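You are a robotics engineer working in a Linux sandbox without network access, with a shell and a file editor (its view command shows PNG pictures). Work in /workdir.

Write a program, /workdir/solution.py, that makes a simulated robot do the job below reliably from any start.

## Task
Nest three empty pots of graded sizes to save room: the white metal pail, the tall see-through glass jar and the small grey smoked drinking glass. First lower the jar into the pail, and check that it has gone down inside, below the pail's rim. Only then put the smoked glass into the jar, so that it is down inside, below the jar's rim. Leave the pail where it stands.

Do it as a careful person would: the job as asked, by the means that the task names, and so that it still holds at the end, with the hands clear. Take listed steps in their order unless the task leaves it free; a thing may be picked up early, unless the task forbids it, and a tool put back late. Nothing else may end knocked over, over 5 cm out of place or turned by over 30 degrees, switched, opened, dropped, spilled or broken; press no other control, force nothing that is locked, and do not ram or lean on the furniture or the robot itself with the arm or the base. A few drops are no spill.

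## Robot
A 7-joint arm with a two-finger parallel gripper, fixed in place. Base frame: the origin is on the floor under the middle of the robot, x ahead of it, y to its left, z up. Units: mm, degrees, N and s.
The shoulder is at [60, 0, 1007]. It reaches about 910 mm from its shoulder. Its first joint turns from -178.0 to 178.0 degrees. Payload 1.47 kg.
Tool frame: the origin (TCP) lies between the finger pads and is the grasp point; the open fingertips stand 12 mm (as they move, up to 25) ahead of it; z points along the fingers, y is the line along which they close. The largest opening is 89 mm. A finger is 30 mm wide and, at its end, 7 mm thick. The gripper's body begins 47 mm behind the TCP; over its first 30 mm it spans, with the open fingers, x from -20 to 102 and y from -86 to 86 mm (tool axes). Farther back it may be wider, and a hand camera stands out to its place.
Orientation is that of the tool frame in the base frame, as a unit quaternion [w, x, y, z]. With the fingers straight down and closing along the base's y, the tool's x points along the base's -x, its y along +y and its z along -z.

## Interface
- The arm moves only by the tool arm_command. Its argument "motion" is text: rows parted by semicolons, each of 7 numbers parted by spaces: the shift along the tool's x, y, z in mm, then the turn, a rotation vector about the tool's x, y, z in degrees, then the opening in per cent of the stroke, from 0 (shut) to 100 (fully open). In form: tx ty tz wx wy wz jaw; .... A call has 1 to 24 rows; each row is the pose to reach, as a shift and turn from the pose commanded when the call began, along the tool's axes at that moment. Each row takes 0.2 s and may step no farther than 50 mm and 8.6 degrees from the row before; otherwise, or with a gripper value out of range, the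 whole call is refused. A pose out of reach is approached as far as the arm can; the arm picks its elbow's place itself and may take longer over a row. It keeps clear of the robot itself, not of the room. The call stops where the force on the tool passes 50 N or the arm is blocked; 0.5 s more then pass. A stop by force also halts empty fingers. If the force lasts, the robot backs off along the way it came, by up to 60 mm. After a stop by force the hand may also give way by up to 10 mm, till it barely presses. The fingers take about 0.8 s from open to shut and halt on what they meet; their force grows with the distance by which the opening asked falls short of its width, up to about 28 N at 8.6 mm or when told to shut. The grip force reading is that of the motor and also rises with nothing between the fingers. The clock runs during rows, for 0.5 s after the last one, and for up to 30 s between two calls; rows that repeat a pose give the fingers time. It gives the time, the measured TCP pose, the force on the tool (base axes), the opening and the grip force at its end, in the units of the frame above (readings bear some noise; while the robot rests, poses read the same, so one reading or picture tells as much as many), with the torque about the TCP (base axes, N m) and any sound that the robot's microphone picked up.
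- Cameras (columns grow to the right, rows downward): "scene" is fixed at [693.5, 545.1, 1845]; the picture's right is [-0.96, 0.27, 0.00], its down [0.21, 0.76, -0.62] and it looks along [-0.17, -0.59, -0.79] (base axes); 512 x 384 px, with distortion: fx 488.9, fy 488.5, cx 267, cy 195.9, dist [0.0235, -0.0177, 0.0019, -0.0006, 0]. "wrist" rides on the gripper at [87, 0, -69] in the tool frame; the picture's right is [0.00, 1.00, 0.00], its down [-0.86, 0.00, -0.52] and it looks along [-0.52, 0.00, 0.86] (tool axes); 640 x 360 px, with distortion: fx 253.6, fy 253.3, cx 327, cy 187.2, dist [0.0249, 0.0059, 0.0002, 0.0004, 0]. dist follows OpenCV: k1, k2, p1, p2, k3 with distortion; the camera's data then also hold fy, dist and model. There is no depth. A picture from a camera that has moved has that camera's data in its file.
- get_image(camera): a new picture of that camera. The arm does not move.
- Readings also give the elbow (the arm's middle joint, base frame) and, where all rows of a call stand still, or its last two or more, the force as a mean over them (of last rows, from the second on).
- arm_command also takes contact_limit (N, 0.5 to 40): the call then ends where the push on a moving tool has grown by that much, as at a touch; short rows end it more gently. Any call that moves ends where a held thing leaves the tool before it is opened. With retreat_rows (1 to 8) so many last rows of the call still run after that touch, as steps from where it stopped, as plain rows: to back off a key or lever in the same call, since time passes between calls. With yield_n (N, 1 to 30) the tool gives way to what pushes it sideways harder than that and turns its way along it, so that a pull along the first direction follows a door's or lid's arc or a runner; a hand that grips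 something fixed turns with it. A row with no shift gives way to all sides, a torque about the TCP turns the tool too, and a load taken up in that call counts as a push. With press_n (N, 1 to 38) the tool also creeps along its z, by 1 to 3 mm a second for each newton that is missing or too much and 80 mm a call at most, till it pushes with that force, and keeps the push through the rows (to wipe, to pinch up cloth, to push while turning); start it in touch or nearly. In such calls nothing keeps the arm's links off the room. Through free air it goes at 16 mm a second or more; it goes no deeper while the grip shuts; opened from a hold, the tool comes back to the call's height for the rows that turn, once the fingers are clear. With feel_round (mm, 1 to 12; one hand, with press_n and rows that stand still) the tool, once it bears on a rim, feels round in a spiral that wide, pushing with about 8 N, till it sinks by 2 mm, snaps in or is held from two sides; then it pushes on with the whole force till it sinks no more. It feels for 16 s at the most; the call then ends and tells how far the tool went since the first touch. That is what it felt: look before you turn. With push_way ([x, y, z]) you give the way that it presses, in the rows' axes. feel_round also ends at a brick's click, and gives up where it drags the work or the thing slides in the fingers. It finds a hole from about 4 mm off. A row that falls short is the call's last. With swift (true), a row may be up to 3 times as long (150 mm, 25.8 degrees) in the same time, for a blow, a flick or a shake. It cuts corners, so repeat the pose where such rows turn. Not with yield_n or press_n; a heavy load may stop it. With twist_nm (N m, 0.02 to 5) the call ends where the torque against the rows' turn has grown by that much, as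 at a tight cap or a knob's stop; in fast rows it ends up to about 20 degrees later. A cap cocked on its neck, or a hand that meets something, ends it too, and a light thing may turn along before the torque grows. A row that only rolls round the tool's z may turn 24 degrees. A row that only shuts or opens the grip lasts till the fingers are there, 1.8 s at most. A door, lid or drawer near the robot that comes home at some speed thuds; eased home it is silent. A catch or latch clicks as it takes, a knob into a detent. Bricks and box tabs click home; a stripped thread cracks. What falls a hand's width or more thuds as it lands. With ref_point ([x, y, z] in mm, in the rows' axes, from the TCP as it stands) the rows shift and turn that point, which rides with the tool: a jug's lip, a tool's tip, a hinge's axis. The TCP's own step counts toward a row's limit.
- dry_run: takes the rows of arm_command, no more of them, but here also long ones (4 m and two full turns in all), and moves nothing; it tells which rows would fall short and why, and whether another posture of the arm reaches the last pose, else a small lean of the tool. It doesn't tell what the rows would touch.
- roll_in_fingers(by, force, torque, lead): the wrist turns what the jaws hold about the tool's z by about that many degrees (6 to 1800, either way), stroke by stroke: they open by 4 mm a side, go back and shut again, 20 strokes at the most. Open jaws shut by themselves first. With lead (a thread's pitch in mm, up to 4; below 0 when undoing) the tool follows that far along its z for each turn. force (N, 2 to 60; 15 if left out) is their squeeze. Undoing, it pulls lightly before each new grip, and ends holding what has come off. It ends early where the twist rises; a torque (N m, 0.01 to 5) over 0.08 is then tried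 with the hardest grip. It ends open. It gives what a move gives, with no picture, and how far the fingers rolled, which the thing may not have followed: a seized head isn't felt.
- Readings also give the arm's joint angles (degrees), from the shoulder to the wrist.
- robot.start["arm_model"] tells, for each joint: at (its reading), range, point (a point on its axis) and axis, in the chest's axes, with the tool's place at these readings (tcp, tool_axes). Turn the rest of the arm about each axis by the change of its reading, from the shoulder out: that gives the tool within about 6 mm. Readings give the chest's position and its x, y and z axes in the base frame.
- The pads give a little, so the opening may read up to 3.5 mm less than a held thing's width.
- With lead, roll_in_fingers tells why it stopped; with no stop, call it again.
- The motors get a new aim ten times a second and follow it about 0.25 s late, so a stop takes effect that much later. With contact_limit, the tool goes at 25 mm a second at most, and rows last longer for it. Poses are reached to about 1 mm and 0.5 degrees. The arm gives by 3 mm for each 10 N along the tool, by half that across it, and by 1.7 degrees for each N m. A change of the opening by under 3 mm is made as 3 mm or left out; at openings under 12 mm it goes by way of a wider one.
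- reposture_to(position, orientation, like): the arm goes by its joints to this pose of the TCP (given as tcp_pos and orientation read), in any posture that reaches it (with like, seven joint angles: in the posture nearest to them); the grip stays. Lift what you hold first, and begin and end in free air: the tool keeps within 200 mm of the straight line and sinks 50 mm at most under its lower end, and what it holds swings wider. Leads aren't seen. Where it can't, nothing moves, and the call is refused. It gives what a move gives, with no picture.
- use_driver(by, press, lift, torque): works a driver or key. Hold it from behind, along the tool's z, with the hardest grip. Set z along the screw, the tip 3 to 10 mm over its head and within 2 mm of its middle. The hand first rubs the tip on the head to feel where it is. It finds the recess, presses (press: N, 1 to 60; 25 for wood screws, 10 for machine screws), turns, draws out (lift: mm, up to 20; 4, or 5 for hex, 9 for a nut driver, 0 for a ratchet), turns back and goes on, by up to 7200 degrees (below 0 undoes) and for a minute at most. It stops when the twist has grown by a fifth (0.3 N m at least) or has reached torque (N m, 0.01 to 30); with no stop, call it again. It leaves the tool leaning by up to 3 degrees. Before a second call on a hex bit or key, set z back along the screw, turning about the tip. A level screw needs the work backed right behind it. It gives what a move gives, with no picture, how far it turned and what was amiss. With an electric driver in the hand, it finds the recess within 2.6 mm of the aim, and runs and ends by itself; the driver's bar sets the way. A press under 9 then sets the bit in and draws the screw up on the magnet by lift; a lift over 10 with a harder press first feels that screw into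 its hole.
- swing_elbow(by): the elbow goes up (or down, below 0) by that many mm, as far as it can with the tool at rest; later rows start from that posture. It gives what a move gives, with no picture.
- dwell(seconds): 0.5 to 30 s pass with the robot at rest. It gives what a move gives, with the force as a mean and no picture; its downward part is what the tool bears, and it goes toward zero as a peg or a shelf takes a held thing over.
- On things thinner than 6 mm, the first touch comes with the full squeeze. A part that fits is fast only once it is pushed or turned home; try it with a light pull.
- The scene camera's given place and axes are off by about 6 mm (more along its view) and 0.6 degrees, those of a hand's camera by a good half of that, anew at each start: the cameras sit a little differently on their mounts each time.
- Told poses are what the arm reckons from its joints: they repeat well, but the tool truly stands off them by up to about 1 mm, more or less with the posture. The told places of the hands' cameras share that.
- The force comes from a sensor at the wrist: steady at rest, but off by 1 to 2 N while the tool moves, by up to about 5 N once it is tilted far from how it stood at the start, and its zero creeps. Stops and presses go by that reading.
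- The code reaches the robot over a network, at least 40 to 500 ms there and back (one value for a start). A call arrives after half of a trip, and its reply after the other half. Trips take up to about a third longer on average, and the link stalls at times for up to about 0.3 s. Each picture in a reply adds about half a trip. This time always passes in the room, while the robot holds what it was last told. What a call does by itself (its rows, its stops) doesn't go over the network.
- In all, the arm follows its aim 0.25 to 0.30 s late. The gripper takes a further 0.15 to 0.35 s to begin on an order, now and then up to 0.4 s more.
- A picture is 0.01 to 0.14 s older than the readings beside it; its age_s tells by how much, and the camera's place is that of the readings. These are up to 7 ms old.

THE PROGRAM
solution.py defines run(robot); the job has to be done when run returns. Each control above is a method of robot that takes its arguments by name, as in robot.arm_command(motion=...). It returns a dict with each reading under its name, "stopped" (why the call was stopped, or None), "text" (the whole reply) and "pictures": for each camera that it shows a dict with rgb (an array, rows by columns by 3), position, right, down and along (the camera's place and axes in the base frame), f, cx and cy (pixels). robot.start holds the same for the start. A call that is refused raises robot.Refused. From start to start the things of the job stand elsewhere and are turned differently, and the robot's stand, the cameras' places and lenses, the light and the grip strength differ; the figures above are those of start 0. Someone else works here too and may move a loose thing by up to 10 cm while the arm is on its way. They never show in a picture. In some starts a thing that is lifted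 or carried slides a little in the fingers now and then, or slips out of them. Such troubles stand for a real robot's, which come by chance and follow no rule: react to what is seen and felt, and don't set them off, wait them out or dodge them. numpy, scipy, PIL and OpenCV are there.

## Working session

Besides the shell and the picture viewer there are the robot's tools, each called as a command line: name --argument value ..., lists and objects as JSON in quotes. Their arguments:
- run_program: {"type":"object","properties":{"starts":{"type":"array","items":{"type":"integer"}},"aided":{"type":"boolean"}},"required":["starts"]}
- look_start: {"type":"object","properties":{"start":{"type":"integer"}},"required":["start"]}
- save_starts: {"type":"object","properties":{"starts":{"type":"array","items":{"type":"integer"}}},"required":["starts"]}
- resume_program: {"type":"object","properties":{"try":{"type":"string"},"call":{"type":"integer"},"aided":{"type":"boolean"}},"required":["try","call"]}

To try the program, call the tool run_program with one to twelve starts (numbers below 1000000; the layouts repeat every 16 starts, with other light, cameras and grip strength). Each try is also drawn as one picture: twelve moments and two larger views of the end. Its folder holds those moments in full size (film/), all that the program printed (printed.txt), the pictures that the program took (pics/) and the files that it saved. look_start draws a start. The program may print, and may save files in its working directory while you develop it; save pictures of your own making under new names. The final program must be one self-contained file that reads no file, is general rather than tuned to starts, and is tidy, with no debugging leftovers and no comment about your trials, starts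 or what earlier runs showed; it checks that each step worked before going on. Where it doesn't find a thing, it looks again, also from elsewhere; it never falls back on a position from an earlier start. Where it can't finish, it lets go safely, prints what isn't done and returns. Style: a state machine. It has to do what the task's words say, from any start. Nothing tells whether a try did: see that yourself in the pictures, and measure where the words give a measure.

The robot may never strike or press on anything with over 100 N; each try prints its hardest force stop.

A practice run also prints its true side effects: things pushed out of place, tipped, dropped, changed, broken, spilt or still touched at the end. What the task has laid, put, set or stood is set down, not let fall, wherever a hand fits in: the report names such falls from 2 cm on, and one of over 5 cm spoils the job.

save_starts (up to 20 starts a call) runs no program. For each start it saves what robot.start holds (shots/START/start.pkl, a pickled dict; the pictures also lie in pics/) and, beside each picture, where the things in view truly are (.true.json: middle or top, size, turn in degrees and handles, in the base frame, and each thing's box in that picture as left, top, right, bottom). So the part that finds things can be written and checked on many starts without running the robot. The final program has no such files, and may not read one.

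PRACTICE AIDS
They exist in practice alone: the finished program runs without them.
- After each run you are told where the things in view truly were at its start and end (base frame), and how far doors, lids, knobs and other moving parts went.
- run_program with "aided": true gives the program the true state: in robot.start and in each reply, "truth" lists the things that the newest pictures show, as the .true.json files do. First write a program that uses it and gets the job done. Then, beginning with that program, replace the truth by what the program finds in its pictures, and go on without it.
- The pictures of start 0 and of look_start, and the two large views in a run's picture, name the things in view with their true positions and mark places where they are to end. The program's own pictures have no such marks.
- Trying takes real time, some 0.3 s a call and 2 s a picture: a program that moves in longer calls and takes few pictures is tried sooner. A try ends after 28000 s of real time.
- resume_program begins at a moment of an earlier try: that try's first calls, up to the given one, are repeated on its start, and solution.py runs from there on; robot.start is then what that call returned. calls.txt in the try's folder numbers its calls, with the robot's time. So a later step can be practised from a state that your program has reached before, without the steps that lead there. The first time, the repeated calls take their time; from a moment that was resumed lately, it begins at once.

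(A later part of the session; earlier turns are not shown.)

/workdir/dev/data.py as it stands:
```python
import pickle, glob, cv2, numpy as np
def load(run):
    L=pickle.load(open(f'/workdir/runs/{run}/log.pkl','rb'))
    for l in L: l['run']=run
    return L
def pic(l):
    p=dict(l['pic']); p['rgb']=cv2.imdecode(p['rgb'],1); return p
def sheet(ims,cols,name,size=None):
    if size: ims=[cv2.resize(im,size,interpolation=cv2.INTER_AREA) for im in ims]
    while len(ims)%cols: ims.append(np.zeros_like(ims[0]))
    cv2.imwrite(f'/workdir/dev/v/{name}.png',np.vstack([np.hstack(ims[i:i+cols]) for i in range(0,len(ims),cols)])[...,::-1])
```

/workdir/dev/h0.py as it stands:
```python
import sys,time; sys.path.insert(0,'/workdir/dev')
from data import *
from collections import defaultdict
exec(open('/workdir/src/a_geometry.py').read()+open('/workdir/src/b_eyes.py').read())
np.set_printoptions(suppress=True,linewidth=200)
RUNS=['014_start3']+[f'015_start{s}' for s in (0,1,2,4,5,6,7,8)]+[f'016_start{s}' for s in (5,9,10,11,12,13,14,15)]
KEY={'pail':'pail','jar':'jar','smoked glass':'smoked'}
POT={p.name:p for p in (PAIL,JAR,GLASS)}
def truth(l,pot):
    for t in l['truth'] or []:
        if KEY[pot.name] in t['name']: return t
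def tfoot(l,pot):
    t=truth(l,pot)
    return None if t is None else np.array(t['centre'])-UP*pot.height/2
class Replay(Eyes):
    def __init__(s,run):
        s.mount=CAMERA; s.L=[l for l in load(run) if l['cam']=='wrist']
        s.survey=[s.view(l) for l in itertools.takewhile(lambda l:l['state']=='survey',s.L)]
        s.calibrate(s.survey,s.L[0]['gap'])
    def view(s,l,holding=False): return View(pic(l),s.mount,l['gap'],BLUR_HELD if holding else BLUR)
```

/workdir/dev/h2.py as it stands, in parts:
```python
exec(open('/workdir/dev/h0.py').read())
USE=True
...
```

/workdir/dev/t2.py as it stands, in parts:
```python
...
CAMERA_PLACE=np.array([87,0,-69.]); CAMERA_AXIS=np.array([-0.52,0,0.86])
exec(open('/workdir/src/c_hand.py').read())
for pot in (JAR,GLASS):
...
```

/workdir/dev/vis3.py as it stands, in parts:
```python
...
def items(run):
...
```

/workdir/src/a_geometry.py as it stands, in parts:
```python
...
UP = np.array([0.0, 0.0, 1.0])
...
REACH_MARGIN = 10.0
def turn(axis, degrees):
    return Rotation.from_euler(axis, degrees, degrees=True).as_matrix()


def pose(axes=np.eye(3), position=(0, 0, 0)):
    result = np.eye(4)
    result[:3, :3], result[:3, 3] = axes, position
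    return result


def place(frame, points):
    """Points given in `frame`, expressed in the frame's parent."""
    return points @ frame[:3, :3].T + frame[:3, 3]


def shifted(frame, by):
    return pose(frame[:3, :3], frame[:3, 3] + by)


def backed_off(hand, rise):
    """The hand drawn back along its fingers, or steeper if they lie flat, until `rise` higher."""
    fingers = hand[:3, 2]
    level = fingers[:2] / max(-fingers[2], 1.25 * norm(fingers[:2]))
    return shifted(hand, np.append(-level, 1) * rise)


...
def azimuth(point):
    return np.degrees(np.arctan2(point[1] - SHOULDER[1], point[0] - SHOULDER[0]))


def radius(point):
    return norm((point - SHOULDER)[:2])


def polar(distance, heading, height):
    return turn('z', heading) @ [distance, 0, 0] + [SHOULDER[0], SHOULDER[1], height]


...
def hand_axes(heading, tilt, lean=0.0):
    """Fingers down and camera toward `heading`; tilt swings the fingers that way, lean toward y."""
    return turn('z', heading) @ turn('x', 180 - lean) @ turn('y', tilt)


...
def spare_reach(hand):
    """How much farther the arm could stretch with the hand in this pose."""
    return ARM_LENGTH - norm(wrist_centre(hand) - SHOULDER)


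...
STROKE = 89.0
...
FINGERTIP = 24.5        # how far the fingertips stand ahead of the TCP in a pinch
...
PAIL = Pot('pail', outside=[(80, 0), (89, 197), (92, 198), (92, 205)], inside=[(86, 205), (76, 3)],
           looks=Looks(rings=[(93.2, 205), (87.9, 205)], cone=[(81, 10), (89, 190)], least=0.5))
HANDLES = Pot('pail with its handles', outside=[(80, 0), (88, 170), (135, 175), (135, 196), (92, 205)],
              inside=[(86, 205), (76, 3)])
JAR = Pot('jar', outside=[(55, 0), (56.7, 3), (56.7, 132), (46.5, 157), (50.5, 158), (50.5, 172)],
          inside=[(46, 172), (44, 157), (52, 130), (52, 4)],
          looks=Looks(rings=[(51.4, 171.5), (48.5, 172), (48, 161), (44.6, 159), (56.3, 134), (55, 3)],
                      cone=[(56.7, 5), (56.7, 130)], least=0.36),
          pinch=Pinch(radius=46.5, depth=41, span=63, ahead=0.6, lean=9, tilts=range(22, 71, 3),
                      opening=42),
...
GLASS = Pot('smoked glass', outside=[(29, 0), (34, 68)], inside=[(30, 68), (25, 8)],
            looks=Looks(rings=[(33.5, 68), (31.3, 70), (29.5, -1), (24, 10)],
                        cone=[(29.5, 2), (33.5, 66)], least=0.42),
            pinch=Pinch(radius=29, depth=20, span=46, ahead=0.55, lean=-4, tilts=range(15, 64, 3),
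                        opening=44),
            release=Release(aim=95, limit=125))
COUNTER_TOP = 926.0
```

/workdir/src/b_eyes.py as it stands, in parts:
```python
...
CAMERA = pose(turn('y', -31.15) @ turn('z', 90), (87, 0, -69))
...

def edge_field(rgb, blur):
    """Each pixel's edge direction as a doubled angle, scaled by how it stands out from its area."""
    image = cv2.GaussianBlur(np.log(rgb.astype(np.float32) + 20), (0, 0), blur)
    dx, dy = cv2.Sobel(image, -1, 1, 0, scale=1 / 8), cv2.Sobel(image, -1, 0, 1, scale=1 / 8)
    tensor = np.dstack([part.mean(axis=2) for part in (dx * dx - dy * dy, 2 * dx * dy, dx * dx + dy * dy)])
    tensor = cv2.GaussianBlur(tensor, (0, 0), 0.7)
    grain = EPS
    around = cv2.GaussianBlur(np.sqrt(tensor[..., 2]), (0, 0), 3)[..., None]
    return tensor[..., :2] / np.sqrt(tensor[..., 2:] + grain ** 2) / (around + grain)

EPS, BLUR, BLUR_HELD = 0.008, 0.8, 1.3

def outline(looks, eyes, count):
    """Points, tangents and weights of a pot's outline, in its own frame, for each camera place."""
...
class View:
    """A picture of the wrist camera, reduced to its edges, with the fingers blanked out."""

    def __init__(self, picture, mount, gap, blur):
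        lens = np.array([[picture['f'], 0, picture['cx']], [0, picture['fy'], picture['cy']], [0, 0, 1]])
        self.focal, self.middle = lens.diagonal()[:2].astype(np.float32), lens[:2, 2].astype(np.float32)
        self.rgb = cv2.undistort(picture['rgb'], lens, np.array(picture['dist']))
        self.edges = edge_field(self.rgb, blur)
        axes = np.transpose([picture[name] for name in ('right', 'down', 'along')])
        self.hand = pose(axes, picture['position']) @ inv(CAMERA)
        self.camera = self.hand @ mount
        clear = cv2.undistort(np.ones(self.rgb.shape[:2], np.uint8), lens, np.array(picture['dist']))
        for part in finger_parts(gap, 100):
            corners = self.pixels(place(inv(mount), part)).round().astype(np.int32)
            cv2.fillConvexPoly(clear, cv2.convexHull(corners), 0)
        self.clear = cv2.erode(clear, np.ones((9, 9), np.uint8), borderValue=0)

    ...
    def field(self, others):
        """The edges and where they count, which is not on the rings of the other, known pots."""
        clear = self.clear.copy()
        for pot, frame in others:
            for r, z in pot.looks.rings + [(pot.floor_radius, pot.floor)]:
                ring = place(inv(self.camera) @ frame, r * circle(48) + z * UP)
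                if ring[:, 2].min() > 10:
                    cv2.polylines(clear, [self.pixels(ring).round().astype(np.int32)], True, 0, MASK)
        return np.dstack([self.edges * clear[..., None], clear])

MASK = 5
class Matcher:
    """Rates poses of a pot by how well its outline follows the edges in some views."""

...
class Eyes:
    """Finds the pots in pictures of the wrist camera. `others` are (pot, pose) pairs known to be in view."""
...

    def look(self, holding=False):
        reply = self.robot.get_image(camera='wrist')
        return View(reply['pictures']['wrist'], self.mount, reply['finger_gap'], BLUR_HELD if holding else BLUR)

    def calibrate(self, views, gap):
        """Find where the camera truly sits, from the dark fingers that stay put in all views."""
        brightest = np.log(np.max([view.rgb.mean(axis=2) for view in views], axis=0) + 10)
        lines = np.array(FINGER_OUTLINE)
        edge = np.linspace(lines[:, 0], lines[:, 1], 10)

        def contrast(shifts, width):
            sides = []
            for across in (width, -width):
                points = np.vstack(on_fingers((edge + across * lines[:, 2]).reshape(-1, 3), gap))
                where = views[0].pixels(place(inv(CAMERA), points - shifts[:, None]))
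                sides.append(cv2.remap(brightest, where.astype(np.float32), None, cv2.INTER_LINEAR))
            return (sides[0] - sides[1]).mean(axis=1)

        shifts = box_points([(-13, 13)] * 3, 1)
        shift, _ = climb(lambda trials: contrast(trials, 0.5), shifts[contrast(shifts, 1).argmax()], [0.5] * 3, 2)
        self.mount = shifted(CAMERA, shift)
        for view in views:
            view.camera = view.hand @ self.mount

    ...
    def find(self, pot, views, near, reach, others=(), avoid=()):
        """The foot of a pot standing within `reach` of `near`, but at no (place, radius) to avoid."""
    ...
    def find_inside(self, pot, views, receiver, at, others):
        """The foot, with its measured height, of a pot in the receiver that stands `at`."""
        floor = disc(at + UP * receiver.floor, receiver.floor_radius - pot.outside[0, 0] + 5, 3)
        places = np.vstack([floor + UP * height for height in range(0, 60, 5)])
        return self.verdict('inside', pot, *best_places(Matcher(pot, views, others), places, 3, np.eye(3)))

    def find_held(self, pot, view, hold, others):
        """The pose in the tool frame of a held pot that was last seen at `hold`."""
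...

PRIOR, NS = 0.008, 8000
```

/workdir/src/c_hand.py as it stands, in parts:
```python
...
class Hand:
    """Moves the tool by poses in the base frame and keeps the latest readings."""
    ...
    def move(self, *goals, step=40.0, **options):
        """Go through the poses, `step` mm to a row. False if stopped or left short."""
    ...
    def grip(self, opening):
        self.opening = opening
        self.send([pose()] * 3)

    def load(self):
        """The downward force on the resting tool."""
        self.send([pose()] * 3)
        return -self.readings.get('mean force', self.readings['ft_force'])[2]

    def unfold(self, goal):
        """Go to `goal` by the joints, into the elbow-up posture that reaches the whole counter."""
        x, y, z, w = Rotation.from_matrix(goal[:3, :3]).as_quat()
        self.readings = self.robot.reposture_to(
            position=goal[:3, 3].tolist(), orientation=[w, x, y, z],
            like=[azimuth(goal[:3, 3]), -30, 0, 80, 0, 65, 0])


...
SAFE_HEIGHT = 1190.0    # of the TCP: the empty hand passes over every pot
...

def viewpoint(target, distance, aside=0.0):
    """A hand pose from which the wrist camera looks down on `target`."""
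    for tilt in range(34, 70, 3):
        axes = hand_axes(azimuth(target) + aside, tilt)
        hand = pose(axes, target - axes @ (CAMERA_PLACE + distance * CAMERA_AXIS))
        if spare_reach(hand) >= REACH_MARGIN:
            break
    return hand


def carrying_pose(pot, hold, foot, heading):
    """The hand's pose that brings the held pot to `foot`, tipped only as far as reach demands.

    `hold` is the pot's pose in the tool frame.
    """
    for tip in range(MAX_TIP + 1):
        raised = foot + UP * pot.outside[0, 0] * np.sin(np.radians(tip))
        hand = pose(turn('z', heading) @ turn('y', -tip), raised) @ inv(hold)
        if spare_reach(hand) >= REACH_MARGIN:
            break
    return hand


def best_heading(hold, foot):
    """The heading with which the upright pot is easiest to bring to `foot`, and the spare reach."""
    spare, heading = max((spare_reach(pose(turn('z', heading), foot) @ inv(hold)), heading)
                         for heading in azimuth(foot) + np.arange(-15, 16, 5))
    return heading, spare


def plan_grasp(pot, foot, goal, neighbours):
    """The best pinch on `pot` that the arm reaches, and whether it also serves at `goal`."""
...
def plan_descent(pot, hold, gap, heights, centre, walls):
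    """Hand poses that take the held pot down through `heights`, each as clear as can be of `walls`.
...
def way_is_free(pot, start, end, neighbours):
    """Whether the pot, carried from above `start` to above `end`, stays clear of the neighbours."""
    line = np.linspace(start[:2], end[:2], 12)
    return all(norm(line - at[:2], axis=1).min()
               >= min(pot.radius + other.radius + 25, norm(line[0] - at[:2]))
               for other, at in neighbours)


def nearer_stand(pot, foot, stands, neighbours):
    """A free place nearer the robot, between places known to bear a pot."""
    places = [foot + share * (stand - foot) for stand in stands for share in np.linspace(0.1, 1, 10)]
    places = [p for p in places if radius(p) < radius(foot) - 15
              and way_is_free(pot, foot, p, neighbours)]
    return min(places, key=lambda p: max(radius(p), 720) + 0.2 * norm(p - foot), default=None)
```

```bash
cd /workdir && python3 - <<'EOF'
s=open('src/b_eyes.py').read()
s=s.replace("def edge_field(rgb, blur):","def edge_field(rgb, blur=0.9, grain=0.008):").replace("    grain = EPS\n","").replace("\nEPS, BLUR, BLUR_HELD = 0.008, 0.8, 1.3\n","\n")
s=s.replace("def __init__(self, picture, mount, gap, blur):","def __init__(self, picture, mount, gap):").replace("edge_field(self.rgb, blur)","edge_field(self.rgb)")
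s=s.replace("def look(self, holding=False):","def look(self):").replace(", BLUR_HELD if holding else BLUR","")
s=s.replace("True, 0, MASK)","True, 0, 5)").replace("\nMASK = 5\n","\n\n").replace("PRIOR *","0.012 *").replace("(NS, 5)","(12000, 5)").replace("\nPRIOR, NS = 0.008, 8000\n","")
open('src/b_eyes.py','w').write(s)
s=open('dev/h0.py').read().replace("def view(s,l,holding=False): return View(pic(l),s.mount,l['gap'],BLUR_HELD if holding else BLUR)","def view(s,l,holding=False): return View(pic(l),s.mount,l['gap'])")
open('dev/h0.py','w').write(s)

s=open('src/c_hand.py').read()
a=s.index("    def load(self):"); b=s.index("    def unfold(")
s=s[:a]+s[b:]
a=s.index("def viewpoint("); b=s.index("def carrying_pose(")
s=s[:a]+'''def viewpoint(target, distance, lean):
    """A hand pose from which the wrist camera looks down on `target`, leaning to one side."""
    for tilt in range(34, 70, 3):
        axes = hand_axes(azimuth(target), tilt, lean)
        hand = pose(axes, target - axes @ place(CAMERA, distance * UP))
        if spare_reach(hand) >= REACH_MARGIN:
            break
    return hand


def raised(hand):
    """The empty hand drawn back to a safe height, its fingers swung outward if reach demands."""
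    hand = backed_off(hand, max(0, SAFE_HEIGHT - hand[2, 3]))
    for tilt in range(0, 40, 2):
        swung = hand @ pose(turn('y', tilt))
        if spare_reach(swung) >= REACH_MARGIN:
            break
    return swung


'''+s[b:]
s=s.replace('''        raised = foot + UP * pot.outside[0, 0] * np.sin(np.radians(tip))
        hand = pose(turn('z', heading) @ turn('y', -tip), raised) @ inv(hold)''','''        lifted = foot + UP * pot.outside[0, 0] * np.sin(np.radians(tip))
        hand = pose(turn('z', heading) @ turn('y', -tip), lifted) @ inv(hold)''')
open('src/c_hand.py','w').write(s)
EOF
cat > src/d_job.py <<'EOF'


# ----------------------------------------------------------------------------- state machine

State = Enum('State', 'SURVEY INSPECT SEARCH APPROACH PINCH FETCH LIFT CARRY AIM INSERT RELEASE '
                      'PUT_BACK WITHDRAW GIVE_UP END')
# How often a state may be entered for one pot before the job is given up.
PATIENCE = {State.SURVEY: 5, State.INSPECT: 10, State.SEARCH: 20, State.PINCH: 14, State.AIM: 8}
# Survey viewpoints as (distance from the shoulder, heading); later rounds look from elsewhere.
SURVEY_ROUNDS = (((400, 0), (400, 24), (400, 48), (400, -24), (400, -48)),
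                 ((490, -65), (490, -35), (490, -12), (490, 12), (490, 35), (490, 65)))
RECEIVER = {JAR: PAIL, GLASS: JAR}
LIFT_HEIGHT = 50.0      # of the trial lift
CARRY_RADIUS = 620.0    # out to here a pot can be carried high without tipping it
CARRY_HEIGHT = COUNTER_TOP + PAIL.height + 32
EMPTY_GAP = 2.0


class Job:
    """Each state is a method that does one step, checks it and returns the next state."""

    def __init__(self, robot):
        self.robot, self.hand, self.eyes = robot, Hand(robot), Eyes(robot)
        self.feet = {}          # where each pot was last seen standing
        self.stands = []        # every place where a pot has stood on the counter
        self.carried = set()    # pots that have been on their way to their receiver
        self.nested = set()     # pots that have been seen down inside it
        self.pot = JAR          # the pot being worked on
        self.grasp = None
        self.hold = None        # its pose in the tool frame, while it is held
        self.visits = Counter()

    def run(self):
        state = State.SURVEY
        while state is not State.END:
            self.visits[self.pot, state] += 1
            if self.visits[self.pot, state] > PATIENCE.get(state, np.inf):
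                state = State.GIVE_UP
            try:
                state = getattr(self, state.name.lower())()
            except self.robot.Refused as refusal:
                print('The robot refused a move:', refusal)
                state = State.END if state is State.GIVE_UP else State.GIVE_UP
        for pot, receiver in RECEIVER.items():
            print(f'{"Done" if pot in self.nested else "Not done"}: '
                  f'the {pot.name} down inside the {receiver.name}, below its rim.')

    # ---- looking

    def standing(self, *but):
        """The known pots with their poses, as the eyes are told of them."""
        return [(pot, pose(position=foot)) for pot, foot in self.feet.items() if pot not in but]

    def note(self, pot, foot):
        if foot is not None:
            self.feet[pot] = foot
            self.stands.append(foot)
        return foot is not None

    def survey(self):
        """Find every pot that stands on the counter."""
        again = bool(self.stands)
        self.hand.opening = STROKE
        if not again:
            self.hand.unfold(pose(hand_axes(0, 25), polar(340, 0, 1330)))
        views = []
        for viewpoints in SURVEY_ROUNDS:
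            for distance, heading in viewpoints:
                self.hand.move(pose(hand_axes(heading, 50), polar(distance, heading, 1340)))
                views.append(self.eyes.look())
            self.eyes.calibrate(views, self.hand.gap)
            self.feet = {pot: self.feet[pot] for pot in self.nested}
            for pot in (PAIL, JAR, GLASS):
                taken = [(foot, other.radius + 20) for other, foot in self.feet.items() if other not in self.nested]
                if pot not in self.nested:
                    self.note(pot, self.eyes.find(pot, views, polar(600, 0, COUNTER_TOP), 900, avoid=taken))
            if len(self.feet) == 3 and not again:
                break
        return State.INSPECT if PAIL in self.feet else State.SURVEY

    def inspect(self):
        """Look into the pail from both sides, check what is down inside, and choose the next pot."""
        self.hand.opening = STROKE
        distance = 250 - 15 * (self.visits[self.pot, State.INSPECT] % 3)
        views = []
        for lean in (16, -16):
            self.hand.move(viewpoint(self.feet[PAIL] + UP * JAR.height, distance, lean))
            views.append(self.eyes.look())
        if not self.note(PAIL, self.eyes.find(PAIL, views, self.feet[PAIL], 120)):
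            return State.SURVEY
        self.nested.clear()
        for pot, receiver in RECEIVER.items():
            self.pot, foot = pot, None
            if pot in self.carried:
                around = self.standing(pot, GLASS)
                foot = self.eyes.find_inside(pot, views, receiver, self.feet[receiver], around)
            if foot is None:
                return State.SEARCH
            if foot[2] + pot.height > self.feet[receiver][2] + receiver.height - 10:
                return State.GIVE_UP
            self.nested.add(pot)
            self.feet[pot] = np.append(foot[:2], self.feet[receiver][2] + receiver.floor)
        return State.END

    def search(self):
        """Look for the pot around the place where it last stood."""
        if self.pot not in self.feet:
            return State.SURVEY
        last = np.append(self.feet[self.pot][:2], COUNTER_TOP)
        pail = [(self.feet[PAIL], PAIL.radius + 20)]
        self.hand.opening = STROKE
        views = []
        for lean in (0, 14, -14):
            self.hand.move(viewpoint(last + UP * JAR.height, 260, lean))
            views.append(self.eyes.look())
            if self.note(self.pot, self.eyes.find(self.pot, views, last, 160, avoid=pail)):
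                return State.APPROACH
        return State.SURVEY

    # ---- picking up

    def pinch_pose(self):
        return self.pot.pinch_pose(self.feet[self.pot], *self.grasp[:3])

    def still_there(self):
        """Measure the pot's place again from where the hand is."""
        foot = self.eyes.find(self.pot, [self.eyes.look()], self.feet[self.pot], 120)
        if foot is None:
            return False
        moved = norm(foot - self.feet[self.pot])
        self.feet[self.pot] = foot
        return moved < 12

    def neighbours(self):
        return [(HANDLES if pot is PAIL else pot, foot) for pot, foot in self.feet.items()
                if pot is not self.pot and pot not in self.nested]

    def approach(self):
        """Bring the open fingers to just above the pot's rim."""
        goal = self.feet[RECEIVER[self.pot]] + UP * self.pot.release.aim
        self.grasp = plan_grasp(self.pot, self.feet[self.pot], goal, self.neighbours())
        if self.grasp is None:
            return State.GIVE_UP
        self.hand.opening = self.pot.pinch.opening
        self.hand.move(raised(self.pinch_pose()))
        for above_rim in (70, 22):
            arrived = self.hand.move(backed_off(self.pinch_pose(), self.pot.pinch.depth + above_rim))
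            if not arrived or not self.still_there():
                return State.WITHDRAW
        return State.PINCH

    def pinch(self):
        """Lower the fingers over the wall and shut them."""
        hand = self.pinch_pose()
        self.hand.move(backed_off(hand, self.pot.pinch.depth + 14))
        self.hand.move(hand, step=5, contact_limit=4)
        if self.hand.pose[2, 3] - hand[2, 3] > 5 or not self.still_there():
            return State.WITHDRAW
        self.hand.grip(0)
        if self.hand.gap < EMPTY_GAP:
            return State.WITHDRAW
        self.hold = inv(self.hand.pose) @ pose(turn('z', self.grasp.heading), self.feet[self.pot])
        return State.LIFT if self.grasp.nests else State.FETCH

    def fetch(self):
        """Ease a pot that stands too far off to a nearer place, just clear of the counter."""
        foot, hand = self.feet[self.pot], self.hand.pose
        nearer = nearer_stand(self.pot, foot, self.stands, self.neighbours())
        if nearer is None:
            self.let_go()
            return State.GIVE_UP
        way = nearer - foot
        self.hand.move(shifted(hand, 8 * UP + 4 * way / norm(way)), shifted(hand, 8 * UP + way),
                       step=4, contact_limit=12)
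        self.hand.move(shifted(self.hand.pose, UP * (hand[2, 3] - self.hand.pose[2, 3])), step=2)
        self.feet[self.pot] = foot + (self.hand.pose - hand)[:3, 3] * [1, 1, 0]
        self.let_go()
        return State.WITHDRAW

    def bring(self, *feet, heading=None, step=25.0, **options):
        """Take the held pot's foot through these places."""
        aside = self.grasp.heading - azimuth(self.feet[self.pot])
        return self.hand.move(*(carrying_pose(self.pot, self.hold, foot,
                                              azimuth(foot) + aside if heading is None else heading)
                                for foot in feet), step=step, **options)

    def measure_hold(self, view):
        """Measure how the pot hangs in the fingers. False if it isn't there."""
        if self.hand.gap < EMPTY_GAP:
            return False
        hold = self.eyes.find_held(self.pot, view, self.hold, self.standing(self.pot))
        if hold is not None:
            self.hold = hold
        return hold is not None

    def hold_is_firm(self):
        """Whether the fingers still have the wall about as deep and as straight as they took it."""
        depth = self.pot.height - place(inv(self.hold), FINGERTIP * UP)[2]
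        taken = inv(self.pinch_pose())[:3, 2]
        swing = np.degrees(np.arccos(min(1.0, self.hold[:3, 2] @ taken)))
        return depth > self.pot.pinch.depth - 8 and swing < 12

    def lift(self):
        """Lift the pot a little and check the hold before going higher."""
        self.bring(self.feet[self.pot] + UP * LIFT_HEIGHT, step=10)
        if self.measure_hold(self.eyes.look()) and self.hold_is_firm():
            return State.CARRY
        return State.PUT_BACK

    # ---- nesting

    def way_up(self):
        """Waypoints for the foot from over the pot's stand to the carrying height, wide of the pail."""
        start = self.feet[self.pot]
        for swing in sorted(range(-30, 31, 3), key=abs):
            high = polar(min(radius(start), CARRY_RADIUS), azimuth(start) + swing, CARRY_HEIGHT)
            if way_is_free(self.pot, start, high, [(HANDLES, self.feet[PAIL])]):
                break
        else:
            high = np.append(start[:2], CARRY_HEIGHT)
        return [start + UP * (GLASS.height + 25), high]

    def carry(self):
        """Raise the pot higher than the pail's rim."""
        self.carried.add(self.pot)
        self.bring(*self.way_up())
        return State.AIM if self.measure_hold(self.eyes.look()) else State.PUT_BACK

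    def aim(self):
        """Hold the pot short of its receiver, where the camera sees both, and measure both."""
        pot, receiver = self.pot, RECEIVER[self.pot]
        mouth, pail = self.feet[receiver], self.feet[PAIL]
        tries = self.visits[pot, State.AIM] - 1
        short = polar(radius(mouth) - 65, azimuth(mouth) + (0, 3, -3)[tries % 3], CARRY_HEIGHT)
        self.bring(short, heading=best_heading(self.hold, mouth + UP * PAIL.height)[0])
        view = self.eyes.look()
        if not self.measure_hold(view):
            return State.PUT_BACK
        held = [(pot, self.hand.pose @ self.hold)]
        if not self.note(PAIL, self.eyes.find(PAIL, [view], pail, 120, held)):
            return State.AIM
        moved = self.feet[PAIL] - pail
        if receiver is JAR:
            self.feet[JAR] = mouth + moved
            foot = self.eyes.find(JAR, [view], mouth + moved, 20, held + self.standing(JAR, GLASS))
            if foot is None:
                return State.AIM
            self.feet[JAR] = foot
        return State.INSERT if norm(moved) < 15 else State.AIM

    def insert(self):
        """Lower the pot into its receiver as far as it goes, feeling for a touch."""
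        pot, receiver = self.pot, RECEIVER[self.pot]
        at = self.feet[receiver]
        floor, rim = at[2] + receiver.floor, at[2] + receiver.height
        over = np.append(at[:2], self.feet[PAIL][2] + PAIL.height + 18)
        self.bring(over, heading=best_heading(self.hold, over)[0])
        above = self.hand.pose
        walls = [(wall, self.feet[wall]) for wall in {PAIL, receiver}]
        way = plan_descent(pot, self.hold, self.hand.gap + 6,
                           np.append(np.arange(rim - 8, floor + 6, -6), floor + 2), at, walls)
        way = [hand for hand, _ in itertools.takewhile(lambda level: level[1] > -1, way)]
        if way:
            self.hand.move(shifted(way[0], UP * 22), step=15)
            if self.hand.move(*way[:-2], step=6.5, contact_limit=3.5):
                overshoot = [shifted(way[-1], -8 * UP)] if receiver is PAIL else []
                self.hand.move(*way[-2:], *overshoot, step=2.2, contact_limit=3)
        self.measure_hold(self.eyes.look())
        foot = (self.hand.pose @ self.hold)[:3, 3] - at
        if self.hand.gap < EMPTY_GAP or (foot[2] < pot.release.limit and norm(foot[:2]) < 30):
            return State.RELEASE
        self.hand.move(*[hand for hand in way[::-3] if hand[2, 3] > self.hand.pose[2, 3]], above,
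                       step=15)
        return State.AIM

    # ---- letting go

    def let_go(self):
        """Open just enough to free the wall, and draw the fingers out of the pot."""
        self.hand.grip(self.hand.gap + 10)
        self.hold = None
        self.hand.move(backed_off(self.hand.pose, self.pot.pinch.depth + 12), step=6)

    def release(self):
        self.let_go()
        return State.WITHDRAW

    def put_back(self):
        """Set a held pot down on the counter at the place where it stood."""
        if self.hand.gap < EMPTY_GAP:
            return State.WITHDRAW
        foot = self.feet[self.pot]
        now = (self.hand.pose @ self.hold)[:3, 3]
        if now[2] > foot[2] + 2 * LIFT_HEIGHT:
            self.bring(polar(min(radius(now), CARRY_RADIUS), azimuth(now), CARRY_HEIGHT),
                       *self.way_up()[::-1])
        if self.bring(foot + UP * 10, heading=self.grasp.heading, step=5, contact_limit=3):
            self.bring(foot - UP * 10, heading=self.grasp.heading, step=2, contact_limit=2.5)
        self.let_go()
        return State.WITHDRAW

    def withdraw(self):
        """Take the empty hand up and away, to see where the pot is now."""
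        self.hold = None
        self.hand.move(raised(self.hand.pose), step=25)
        return State.INSPECT if self.pot in self.carried else State.SEARCH

    def give_up(self):
        if self.hold is not None:
            self.put_back()
        self.withdraw()
        return State.END


def run(robot):
    Job(robot).run()
EOF
cat > src/z_log.py <<'EOF'


# ======== development wrapper
import pickle, sys, time as _time
class Logged:
    def __init__(s, robot): s._r = robot; s.start = robot.start; s.Refused = robot.Refused; s.log = []; s.state = ''; s.job = None; s.n = 0; s.txt = open('trace.txt', 'w'); s.truth = None
    def p(s, *a): print(*a, file=s.txt, flush=True)
    def __getattr__(s, k):
        def call(**kw):
            r = getattr(s._r, k)(**kw); s.n += 1
            if k == 'get_image':
                pic = dict(r['pictures'][kw['camera']]); pic['rgb'] = cv2.imencode('.png', pic['rgb'])[1]
                j = s.job; s.truth = r.get('truth')
                s.log.append(dict(n=s.n, state=s.state, pot=j.pot.name, cam=kw['camera'], pic=pic, truth=r.get('truth'), pose=j.hand.pose, gap=j.hand.gap,
                                  hold=None if j.hold is None else j.hold.copy(), feet={p.name: f.copy() for p, f in j.feet.items()}))
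            elif r.get('stopped') or r.get('sound'):
                s.p('   call', s.n, 'stop:', (r['stopped'] or '')[:70], r.get('sound', ''), 'p', r['tcp_pos'], 'F', r['ft_force'], 'gap', r['finger_gap'])
            return r
        return call
def run(robot):
    lr = Logged(robot); job = Job(lr); lr.job = job; seq = []
    verdict = job.eyes.verdict
    def verd(what, pot, result, value):
        out = verdict(what, pot, result, value); err = ''
        t = [t for t in lr.truth or [] if {'pail': 'pail', 'jar': 'jar', 'smoked glass': 'smoked'}[pot.name] in t['name']]
        c = None if result is None else place(job.hand.pose @ result, UP * pot.height / 2) if what == 'held' else result + UP * pot.height / 2
        if t and c is not None: err = 'err %s' % np.round(c - t[0]['centre'], 1) + (' tilt %.0f/%s' % (np.degrees(np.arccos((job.hand.pose @ result)[2, 2])), t[0].get('tilt')) if what == 'held' else '')
        if what == 'held': err += ' stray %s' % np.round(job.hold[:3, :3].T @ (result - job.hold)[:3, 3], 1)
        lr.p('      ', lr.n, what, pot.name, '%.2f' % value, 'NONE' if out is None else '', None if c is None else np.round(c, 1), err)
        return out
    job.eyes.verdict = verd
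    def wrap(name):
        f = getattr(job, name)
        def g():
            lr.state = name; t = _time.process_time(); out = f(); seq.append(name[:4])
            lr.p(name, job.pot.name, '->', out.name, '| call', lr.n, 't', job.hand.readings['time_s'], 'cpu %.1f' % (_time.process_time() - t), 'p', job.hand.readings['tcp_pos'], 'gap', job.hand.gap,
                  tuple(round(float(v)) for v in job.grasp) if name == 'approach' and job.grasp else '')
            return out
        setattr(job, name, g)
    for st in State:
        if st is not State.END: wrap(st.name.lower())
    try: job.run()
    finally: pickle.dump(lr.log, open('log.pkl', 'wb')); print(' '.join(seq))
EOF
cat > build.sh <<'EOF'
cd /workdir; cat src/a_geometry.py src/b_eyes.py src/c_hand.py src/d_job.py ${1-src/z_log.py} > solution.py; python3 -c "import solution"
EOF
sh build.sh
```

```text
(no output)
```

run_program --starts '[3,10,15]' --aided true

```text
start 3: the program crashed; ended at 5 s after 3 calls; force stops 0; side effects: none; picture: runs/017_start3/film.png
truly, at the start (base frame, mm): tall glass jar middle [813.0, -140.0, 1013.0], turned -111.0 degrees; detergent pail middle [792.0, 178.0, 1028.0], turned 107.0 degrees; smoked glass middle [685.0, -288.0, 961.0], turned -50.0 degrees
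truly, at the end (base frame, mm): tall glass jar middle [813.0, -140.0, 1013.0], turned -111.0 degrees; detergent pail middle [792.0, 178.0, 1028.0], turned 107.0 degrees; smoked glass middle [685.0, -288.0, 961.0], turned -50.0 degrees

Traceback (most recent call last):
  File "solution.py", line 958, in run
    try: job.run()
         ~~~~~~~^^
  File "solution.py", line 640, in run
    state = getattr(self, state.name.lower())()
  File "solution.py", line 951, in g
    lr.state = name; t = _time.process_time(); out = f(); seq.append(name[:4])
                                                     ~^^
  File "solution.py", line 670, in survey
    views.append(self.eyes.look())
                 ~~~~~~~~~~~~~~^^
  File "solution.py", line 355, in look
    return View(reply['pictures']['wrist'], self.mount, reply['finger_gap'])
                                                        ~~~~~^^^^^^^^^^^^^^
KeyError: 'finger_gap'

start 10: the program crashed; ended at 5 s after 3 calls; force stops 0; side effects: none; picture: runs/017_start10/film.png
truly, at the start (base frame, mm): tall glass jar middle [649.0, 403.0, 1013.0], turned 78.0 degrees; detergent pail middle [369.0, 614.0, 1028.0], turned -111.0 degrees; smoked glass middle [687.0, 224.0, 961.0], turned 97.0 degrees
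truly, at the end (base frame, mm): tall glass jar middle [649.0, 403.0, 1013.0], turned 78.0 degrees; detergent pail middle [369.0, 614.0, 1028.0], turned -111.0 degrees; smoked glass middle [687.0, 224.0, 961.0], turned 97.0 degrees

Traceback (most recent call last):
  File "solution.py", line 958, in run
    try: job.run()
         ~~~~~~~^^
  File "solution.py", line 640, in run
    state = getattr(self, state.name.lower())()
  File "solution.py", line 951, in g
    lr.state = name; t = _time.process_time(); out = f(); seq.append(name[:4])
                                                     ~^^
  File "solution.py", line 670, in survey
    views.append(self.eyes.look())
                 ~~~~~~~~~~~~~~^^
  File "solution.py", line 355, in look
    return View(reply['pictures']['wrist'], self.mount, reply['finger_gap'])
                                                        ~~~~~^^^^^^^^^^^^^^
KeyError: 'finger_gap'

start 15: the program crashed; ended at 5 s after 3 calls; force stops 0; side effects: none; picture: runs/017_start15/film.png
truly, at the start (base frame, mm): tall glass jar middle [801.0, -174.0, 1013.0], turned 166.0 degrees; detergent pail middle [642.0, 50.0, 1028.0], turned 163.0 degrees; smoked glass middle [672.0, -338.0, 961.0], turned 54.0 degrees
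truly, at the end (base frame, mm): tall glass jar middle [801.0, -174.0, 1013.0], turned 166.0 degrees; detergent pail middle [642.0, 50.0, 1028.0], turned 163.0 degrees; smoked glass middle [672.0, -338.0, 961.0], turned 54.0 degrees

Traceback (most recent call last):
  File "solution.py", line 958, in run
    try: job.run()
         ~~~~~~~^^
  File "solution.py", line 640, in run
    state = getattr(self, state.name.lower())()
  File "solution.py", line 951, in g
    lr.state = name; t = _time.process_time(); out = f(); seq.append(name[:4])
                                                     ~^^
  File "solution.py", line 670, in survey
    views.append(self.eyes.look())
                 ~~~~~~~~~~~~~~^^
  File "solution.py", line 355, in look
    return View(reply['pictures']['wrist'], self.mount, reply['finger_gap'])
                                                        ~~~~~^^^^^^^^^^^^^^
KeyError: 'finger_gap'
```

```bash
cd /workdir && python3 - <<'EOF'
s=open('src/b_eyes.py').read()
s=s.replace("""    def __init__(self, robot):
        self.robot, self.mount = robot, CAMERA
""","""    def __init__(self, robot, hand):
        self.robot, self.hand, self.mount = robot, hand, CAMERA
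""").replace("""        reply = self.robot.get_image(camera='wrist')
        return View(reply['pictures']['wrist'], self.mount, reply['finger_gap'])""","""        picture = self.robot.get_image(camera='wrist')['pictures']['wrist']
        return View(picture, self.mount, self.hand.gap)""").replace("def calibrate(self, views, gap):","def calibrate(self, views):").replace(".reshape(-1, 3), gap))",".reshape(-1, 3), self.hand.gap))")
open('src/b_eyes.py','w').write(s)
s=open('src/d_job.py').read()
s=s.replace("        self.robot, self.hand, self.eyes = robot, Hand(robot), Eyes(robot)\n","        self.robot, self.hand = robot, Hand(robot)\n        self.eyes = Eyes(robot, self.hand)\n").replace("calibrate(views, self.hand.gap)","calibrate(views)")
open('src/d_job.py','w').write(s)
s=open('dev/h0.py').read().replace("s.calibrate(s.survey,s.L[0]['gap'])","s.hand=type('H',(),dict(gap=s.L[0]['gap'])); s.calibrate(s.survey)")
open('dev/h0.py','w').write(s)
EOF
sh build.sh
```

```text
(no output)
```

run_program --starts '[3,10,15]' --aided true

```text
start 3: the program ran to its end; ended at 120 s after 75 calls; force stops 0; side effects: none; picture: runs/018_start3/film.png
truly, at the start (base frame, mm): tall glass jar middle [813.0, -140.0, 1013.0], turned -111.0 degrees; detergent pail middle [792.0, 178.0, 1028.0], turned 107.0 degrees; smoked glass middle [685.0, -288.0, 961.0], turned -50.0 degrees
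truly, at the end (base frame, mm): tall glass jar middle [809.0, 168.0, 1015.0], turned -77.0 degrees; detergent pail middle [792.0, 178.0, 1028.0], turned 107.0 degrees; smoked glass middle [813.0, 182.0, 967.0], turned 0.0 degrees; sealed softener can middle [1085.0, 177.0, 1066.0], turned -93.0 degrees; cream hinged tin lid middle [899.0, 460.0, 988.0], turned to -0.0 degrees (shut 0.0, open 105.0)
truly, parts that move: cream hinged tin lid turns from 0 (shut) to 105 (open) degrees: -0 at the start, -0 to -0 on the way, -0 at the end; green soap dispenser pump slides from 0 (shut) to 13 (open) mm: -0 at the start, -0 to -0 on the way, -0 at the end; pink soap dispenser pump slides from 0 (shut) to 13 (open) mm: -0 at the start, -0 to -0 on the way, -0 at the end
Done: the jar down inside the pail, below its rim.
Done: the smoked glass down inside the jar, below its rim.
surv insp sear appr pinc lift carr aim inse rele with insp sear appr pinc lift carr aim inse rele with insp

start 10: the program ran to its end; ended at 123 s after 83 calls; force stops 0; side effects: none; picture: runs/018_start10/film.png
truly, at the start (base frame, mm): tall glass jar middle [649.0, 403.0, 1013.0], turned 78.0 degrees; detergent pail middle [369.0, 614.0, 1028.0], turned -111.0 degrees; smoked glass middle [687.0, 224.0, 961.0], turned 97.0 degrees
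truly, at the end (base frame, mm): tall glass jar middle [385.0, 614.0, 1015.0], turned 122.0 degrees; detergent pail middle [369.0, 614.0, 1028.0], turned -111.0 degrees; smoked glass middle [374.0, 627.0, 967.0], turned 171.0 degrees; sealed softener can middle [571.0, 751.0, 1066.0], turned -48.0 degrees; cream hinged tin lid middle [239.0, 820.0, 988.0], turned to -0.0 degrees (shut 0.0, open 105.0); cream hinged tin middle [240.0, 820.0, 955.0], turned -45.0 degrees
truly, parts that move: cream hinged tin lid turns from 0 (shut) to 105 (open) degrees: -0 at the start, -0 to -0 on the way, -0 at the end; green soap dispenser pump slides from 0 (shut) to 13 (open) mm: -0 at the start, -0 to -0 on the way, -0 at the end; pink soap dispenser pump slides from 0 (shut) to 13 (open) mm: -0 at the start, -0 to -0 on the way, -0 at the end; sink tap spout turns from -60 (shut) to 60 (open) degrees: 0 at the start, 0 to 0 on the way, 0 at the end
Done: the jar down inside the pail, below its rim.
Done: the smoked glass down inside the jar, below its rim.
surv insp sear appr with sear appr pinc lift carr aim inse rele with insp sear appr pinc lift carr aim inse rele with insp

start 15: the program ran to its end; ended at 126 s after 82 calls; force stops 0; side effects: none; picture: runs/018_start15/film.png
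truly, at the start (base frame, mm): tall glass jar middle [801.0, -174.0, 1013.0], turned 166.0 degrees; detergent pail middle [642.0, 50.0, 1028.0], turned 163.0 degrees; smoked glass middle [672.0, -338.0, 961.0], turned 54.0 degrees
truly, at the end (base frame, mm): tall glass jar middle [646.0, 35.0, 1015.0], turned -171.0 degrees; detergent pail middle [641.0, 50.0, 1028.0], turned 163.0 degrees; smoked glass middle [655.0, 49.0, 967.0], turned 76.0 degrees
truly, parts that move: cream hinged tin lid turns from 0 (shut) to 105 (open) degrees: -0 at the start, -0 to -0 on the way, -0 at the end
Done: the jar down inside the pail, below its rim.
Done: the smoked glass down inside the jar, below its rim.
surv insp sear appr with sear appr pinc lift carr aim inse rele with insp sear appr pinc lift carr aim inse rele with insp
```

```bash
cd /workdir && cat runs/018_start15/trace.txt; grep -h -E "inside|stop" runs/018_start{3,10}/trace.txt; python3 -c "
import sys; sys.path.insert(0,'dev')
from data import *
ims=[]
for r in ('018_start3','018_start15'):
    L=load(r); ims+=[pic(l)['rgb'] for l in L if l['state'] in ('inspect','aim')]
sheet(ims,4,'a',(480,270))"
```

```text
       11 find pail 0.98  [ 639.8   49.9 1028.5] err [-2.2 -0.1  0.5]
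       11 find jar 0.55  [ 800.6 -173.  1012. ] err [-0.4  1.  -1. ]
       11 find smoked glass 0.84  [ 673.4 -339.1  960. ] err [ 1.4 -1.1 -1. ]
survey jar -> INSPECT | call 11 t 14.3 cpu 5.2 p [328.1, -296.7, 1340.5] gap 88.9 
       15 find pail 0.97  [ 641.3   49.9 1028.5] err [-0.7 -0.1  0.5]
inspect jar -> SEARCH | call 15 t 24.8 cpu 0.2 p [597.5, 11.3, 1222.6] gap 88.9 
       17 find jar 0.63  [ 799.8 -175.  1012. ] err [-1.2 -1.  -1. ]
search jar -> APPROACH | call 17 t 27.1 cpu 0.1 p [747.2, -160.5, 1248.7] gap 88.9 
       20 find jar 0.62  [ 800.7 -173.6 1012. ] err [-0.3  0.4 -1. ]
       22 find jar 0.38  [ 756.5 -216.6 1012. ] err [-0.5 -1.6 -1. ]
approach jar -> WITHDRAW | call 22 t 31.4 cpu 0.5 p [777.8, -130.7, 1141.7] gap 42.6 (-13, 28, -1, 1)
withdraw jar -> SEARCH | call 23 t 32.8 cpu 0.0 p [750.3, -132.5, 1189.2] gap 42.6 
       25 find jar 0.63  [ 755.1 -215.9 1012. ] err [-1.9 -0.9 -1. ]
search jar -> APPROACH | call 25 t 34.6 cpu 0.1 p [712.2, -202.7, 1251.6] gap 88.9 
       28 find jar 0.60  [ 757.1 -214.6 1012. ] err [ 0.1  0.4 -1. ]
       30 find jar 0.58  [ 759.  -214.1 1012. ] err [ 2.   0.9 -1. ]
approach jar -> PINCH | call 30 t 39.0 cpu 0.6 p [740.4, -171.1, 1141.9] gap 41.4 (-17, 25, -1, 1)
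       33 find jar 0.46  [ 756.2 -215.3 1012. ] err [-0.8 -0.3 -1. ]
pinch jar -> LIFT | call 34 t 46.5 cpu 0.1 p [774.1, -169.9, 1078.5] gap 12.9 
       36 held jar 0.52  [ 760.  -215.2 1065.5] err [ 0.  -1.2  0.5] tilt 3/3 stray [8.6 1.4 0.8]
lift jar -> CARRY | call 36 t 48.3 cpu 0.3 p [770.5, -169.2, 1131.1] gap 12.2 
       38 held jar 0.51  [ 643.8 -177.6 1254.3] err [ 0.8  0.4 -0.7] tilt 8/8 stray [1.5 3.2 1.3]
carry jar -> AIM | call 38 t 51.4 cpu 0.4 p [649.3, -132.0, 1318.3] gap 11.0 
       40 held jar 0.54  [ 575.8   44.3 1250.3] err [-0.2  1.3  1.3] tilt 0/0 stray [0.1 0.8 0.1]
       40 find pail 0.78  [ 642.1   50.1 1028.5] err [0.1 0.1 0.5]
aim jar -> INSERT | call 40 t 55.4 cpu 0.4 p [568.3, 89.4, 1314.2] gap 11.0 
   call 45 stop: stopped in row 9: the force on the tool changed by as much as was aske  p [639.5, 75.0, 1082.6] F [-0.5, -0.9, -2.4] gap 11.8
       46 held jar 0.66  [ 647.2   31.9 1017.8] err [0.2 0.9 1.8] tilt 2/1 stray [0.8 0.1 0.3]
insert jar -> RELEASE | call 46 t 72.5 cpu 0.6 p [639.5, 75.0, 1082.6] gap 11.8 
release jar -> WITHDRAW | call 48 t 77.2 cpu 0.0 p [620.3, 62.0, 1135.8] gap 22.0 
withdraw jar -> INSPECT | call 49 t 78.5 cpu 0.0 p [600.4, 48.7, 1189.2] gap 22.0 
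       53 find pail 1.01  [ 640.9   49.8 1028.5] err [-1.1 -0.2  0.5]
       53 inside jar 0.74  [ 646.4   34.1 1009.4] err [-1.6  2.1 -5.6]
inspect smoked glass -> SEARCH | call 53 t 81.9 cpu 0.3 p [600.6, 14.4, 1207.0] gap 88.9 
       55 find smoked glass 0.60  [ 669.8 -338.6  960. ] err [-2.2 -0.6 -1. ]
search smoked glass -> APPROACH | call 55 t 85.0 cpu 0.1 p [633.5, -316.4, 1252.7] gap 88.9 
       58 find smoked glass 0.63  [ 671.9 -338.6  960. ] err [-0.1 -0.6 -1. ]
       60 find smoked glass 0.69  [ 671.6 -338.4  960. ] err [-0.4 -0.4 -1. ]
approach smoked glass -> PINCH | call 60 t 91.0 cpu 0.5 p [665.6, -303.2, 1040.1] gap 44.1 (-14, 15, -1, 1)
       63 find smoked glass 0.60  [ 671.8 -338.5  960. ] err [-0.2 -0.5 -1. ]
pinch smoked glass -> LIFT | call 64 t 96.7 cpu 0.1 p [675.8, -308.6, 996.1] gap 8.4 
       66 held smoked glass 0.63  [ 670.5 -338.5 1011.5] err [-0.5 -1.5 -0.5] tilt 2/2 stray [ 0.  -0.6  1.3]
lift smoked glass -> CARRY | call 66 t 98.5 cpu 0.2 p [675.2, -308.7, 1046.3] gap 8.4 
       68 held smoked glass 0.64  [ 601.6 -298.  1199.7] err [ 0.6 -0.   0.7] tilt 2/2 stray [0.3 1.  1.4]
carry smoked glass -> AIM | call 68 t 101.5 cpu 0.2 p [603.8, -269.9, 1233.6] gap 8.4 
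       70 held smoked glass 0.52  [ 577.8   25.9 1190.3] err [-4.2 -4.1 -3.7] tilt 11/4 stray [-9.1 -7.  -5.1]
       70 find pail 0.74  [ 640.6   49.5 1028.5] err [-1.4 -0.5  0.5]
       70 find jar 0.61  [ 644.7   34.7 1015. ] err [-3.3  2.7  0. ]
aim smoked glass -> INSERT | call 70 t 105.3 cpu 0.3 p [568.2, 54.7, 1230.4] gap 7.6 
   call 74 stop: stopped in row 7: the force on the tool changed by as much as was aske  p [644.7, 46.7, 1075.4] F [1.3, 0.3, -0.7] gap 7.6
       75 held smoked glass 0.55  [ 656.5   22.9 1032.9] err [-1.5 -3.1 -4.1] tilt 7/15 stray [ 6.6 -0.1  1.1]
insert smoked glass -> RELEASE | call 75 t 116.5 cpu 0.7 p [644.7, 46.7, 1075.4] gap 7.6 
release smoked glass -> WITHDRAW | call 77 t 120.4 cpu 0.0 p [630.3, 41.9, 1108.2] gap 17.9 
withdraw smoked glass -> INSPECT | call 78 t 121.8 cpu 0.0 p [595.8, 28.9, 1189.3] gap 17.9 
       82 find pail 0.97  [ 640.8   49.5 1028.5] err [-0.2 -0.5  0.5]
       82 inside jar 0.69  [ 645.    37.5 1009.9] err [-1.   2.5 -5.1]
       82 inside smoked glass 0.72  [656.4  48.6 967.8] err [ 1.4 -0.4  0.8]
inspect smoked glass -> END | call 82 t 125.7 cpu 0.5 p [598.3, 10.0, 1221.8] gap 88.9 
   call 38 stop: stopped in row 9: the force on the tool changed by as much as was aske  p [794.2, 206.4, 1083.8] F [-0.7, -0.2, -3.5] gap 14.1
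       46 inside jar 0.66  [ 810.2  165.8 1014.2] err [ 1.2 -0.2 -0.8]
       75 inside jar 0.66  [ 810.2  168.  1006.6] err [ 1.2 -0.  -8.4]
       75 inside smoked glass 0.70  [817.2 183.  967.6] err [4.2 1.  0.6]
   call 46 stop: stopped in row 9: the force on the tool changed by as much as was aske  p [346.2, 627.5, 1084.8] F [0.0, -0.1, -4.1] gap 14.5
       54 inside jar 0.61  [ 387.5  612.4 1014.2] err [-0.5  0.4 -0.8]
       83 inside jar 0.60  [ 384.7  611.7 1010.9] err [-0.3 -2.3 -4.1]
       83 inside smoked glass 0.61  [375.4 627.6 966.8] err [ 1.4  0.6 -0.2]
```

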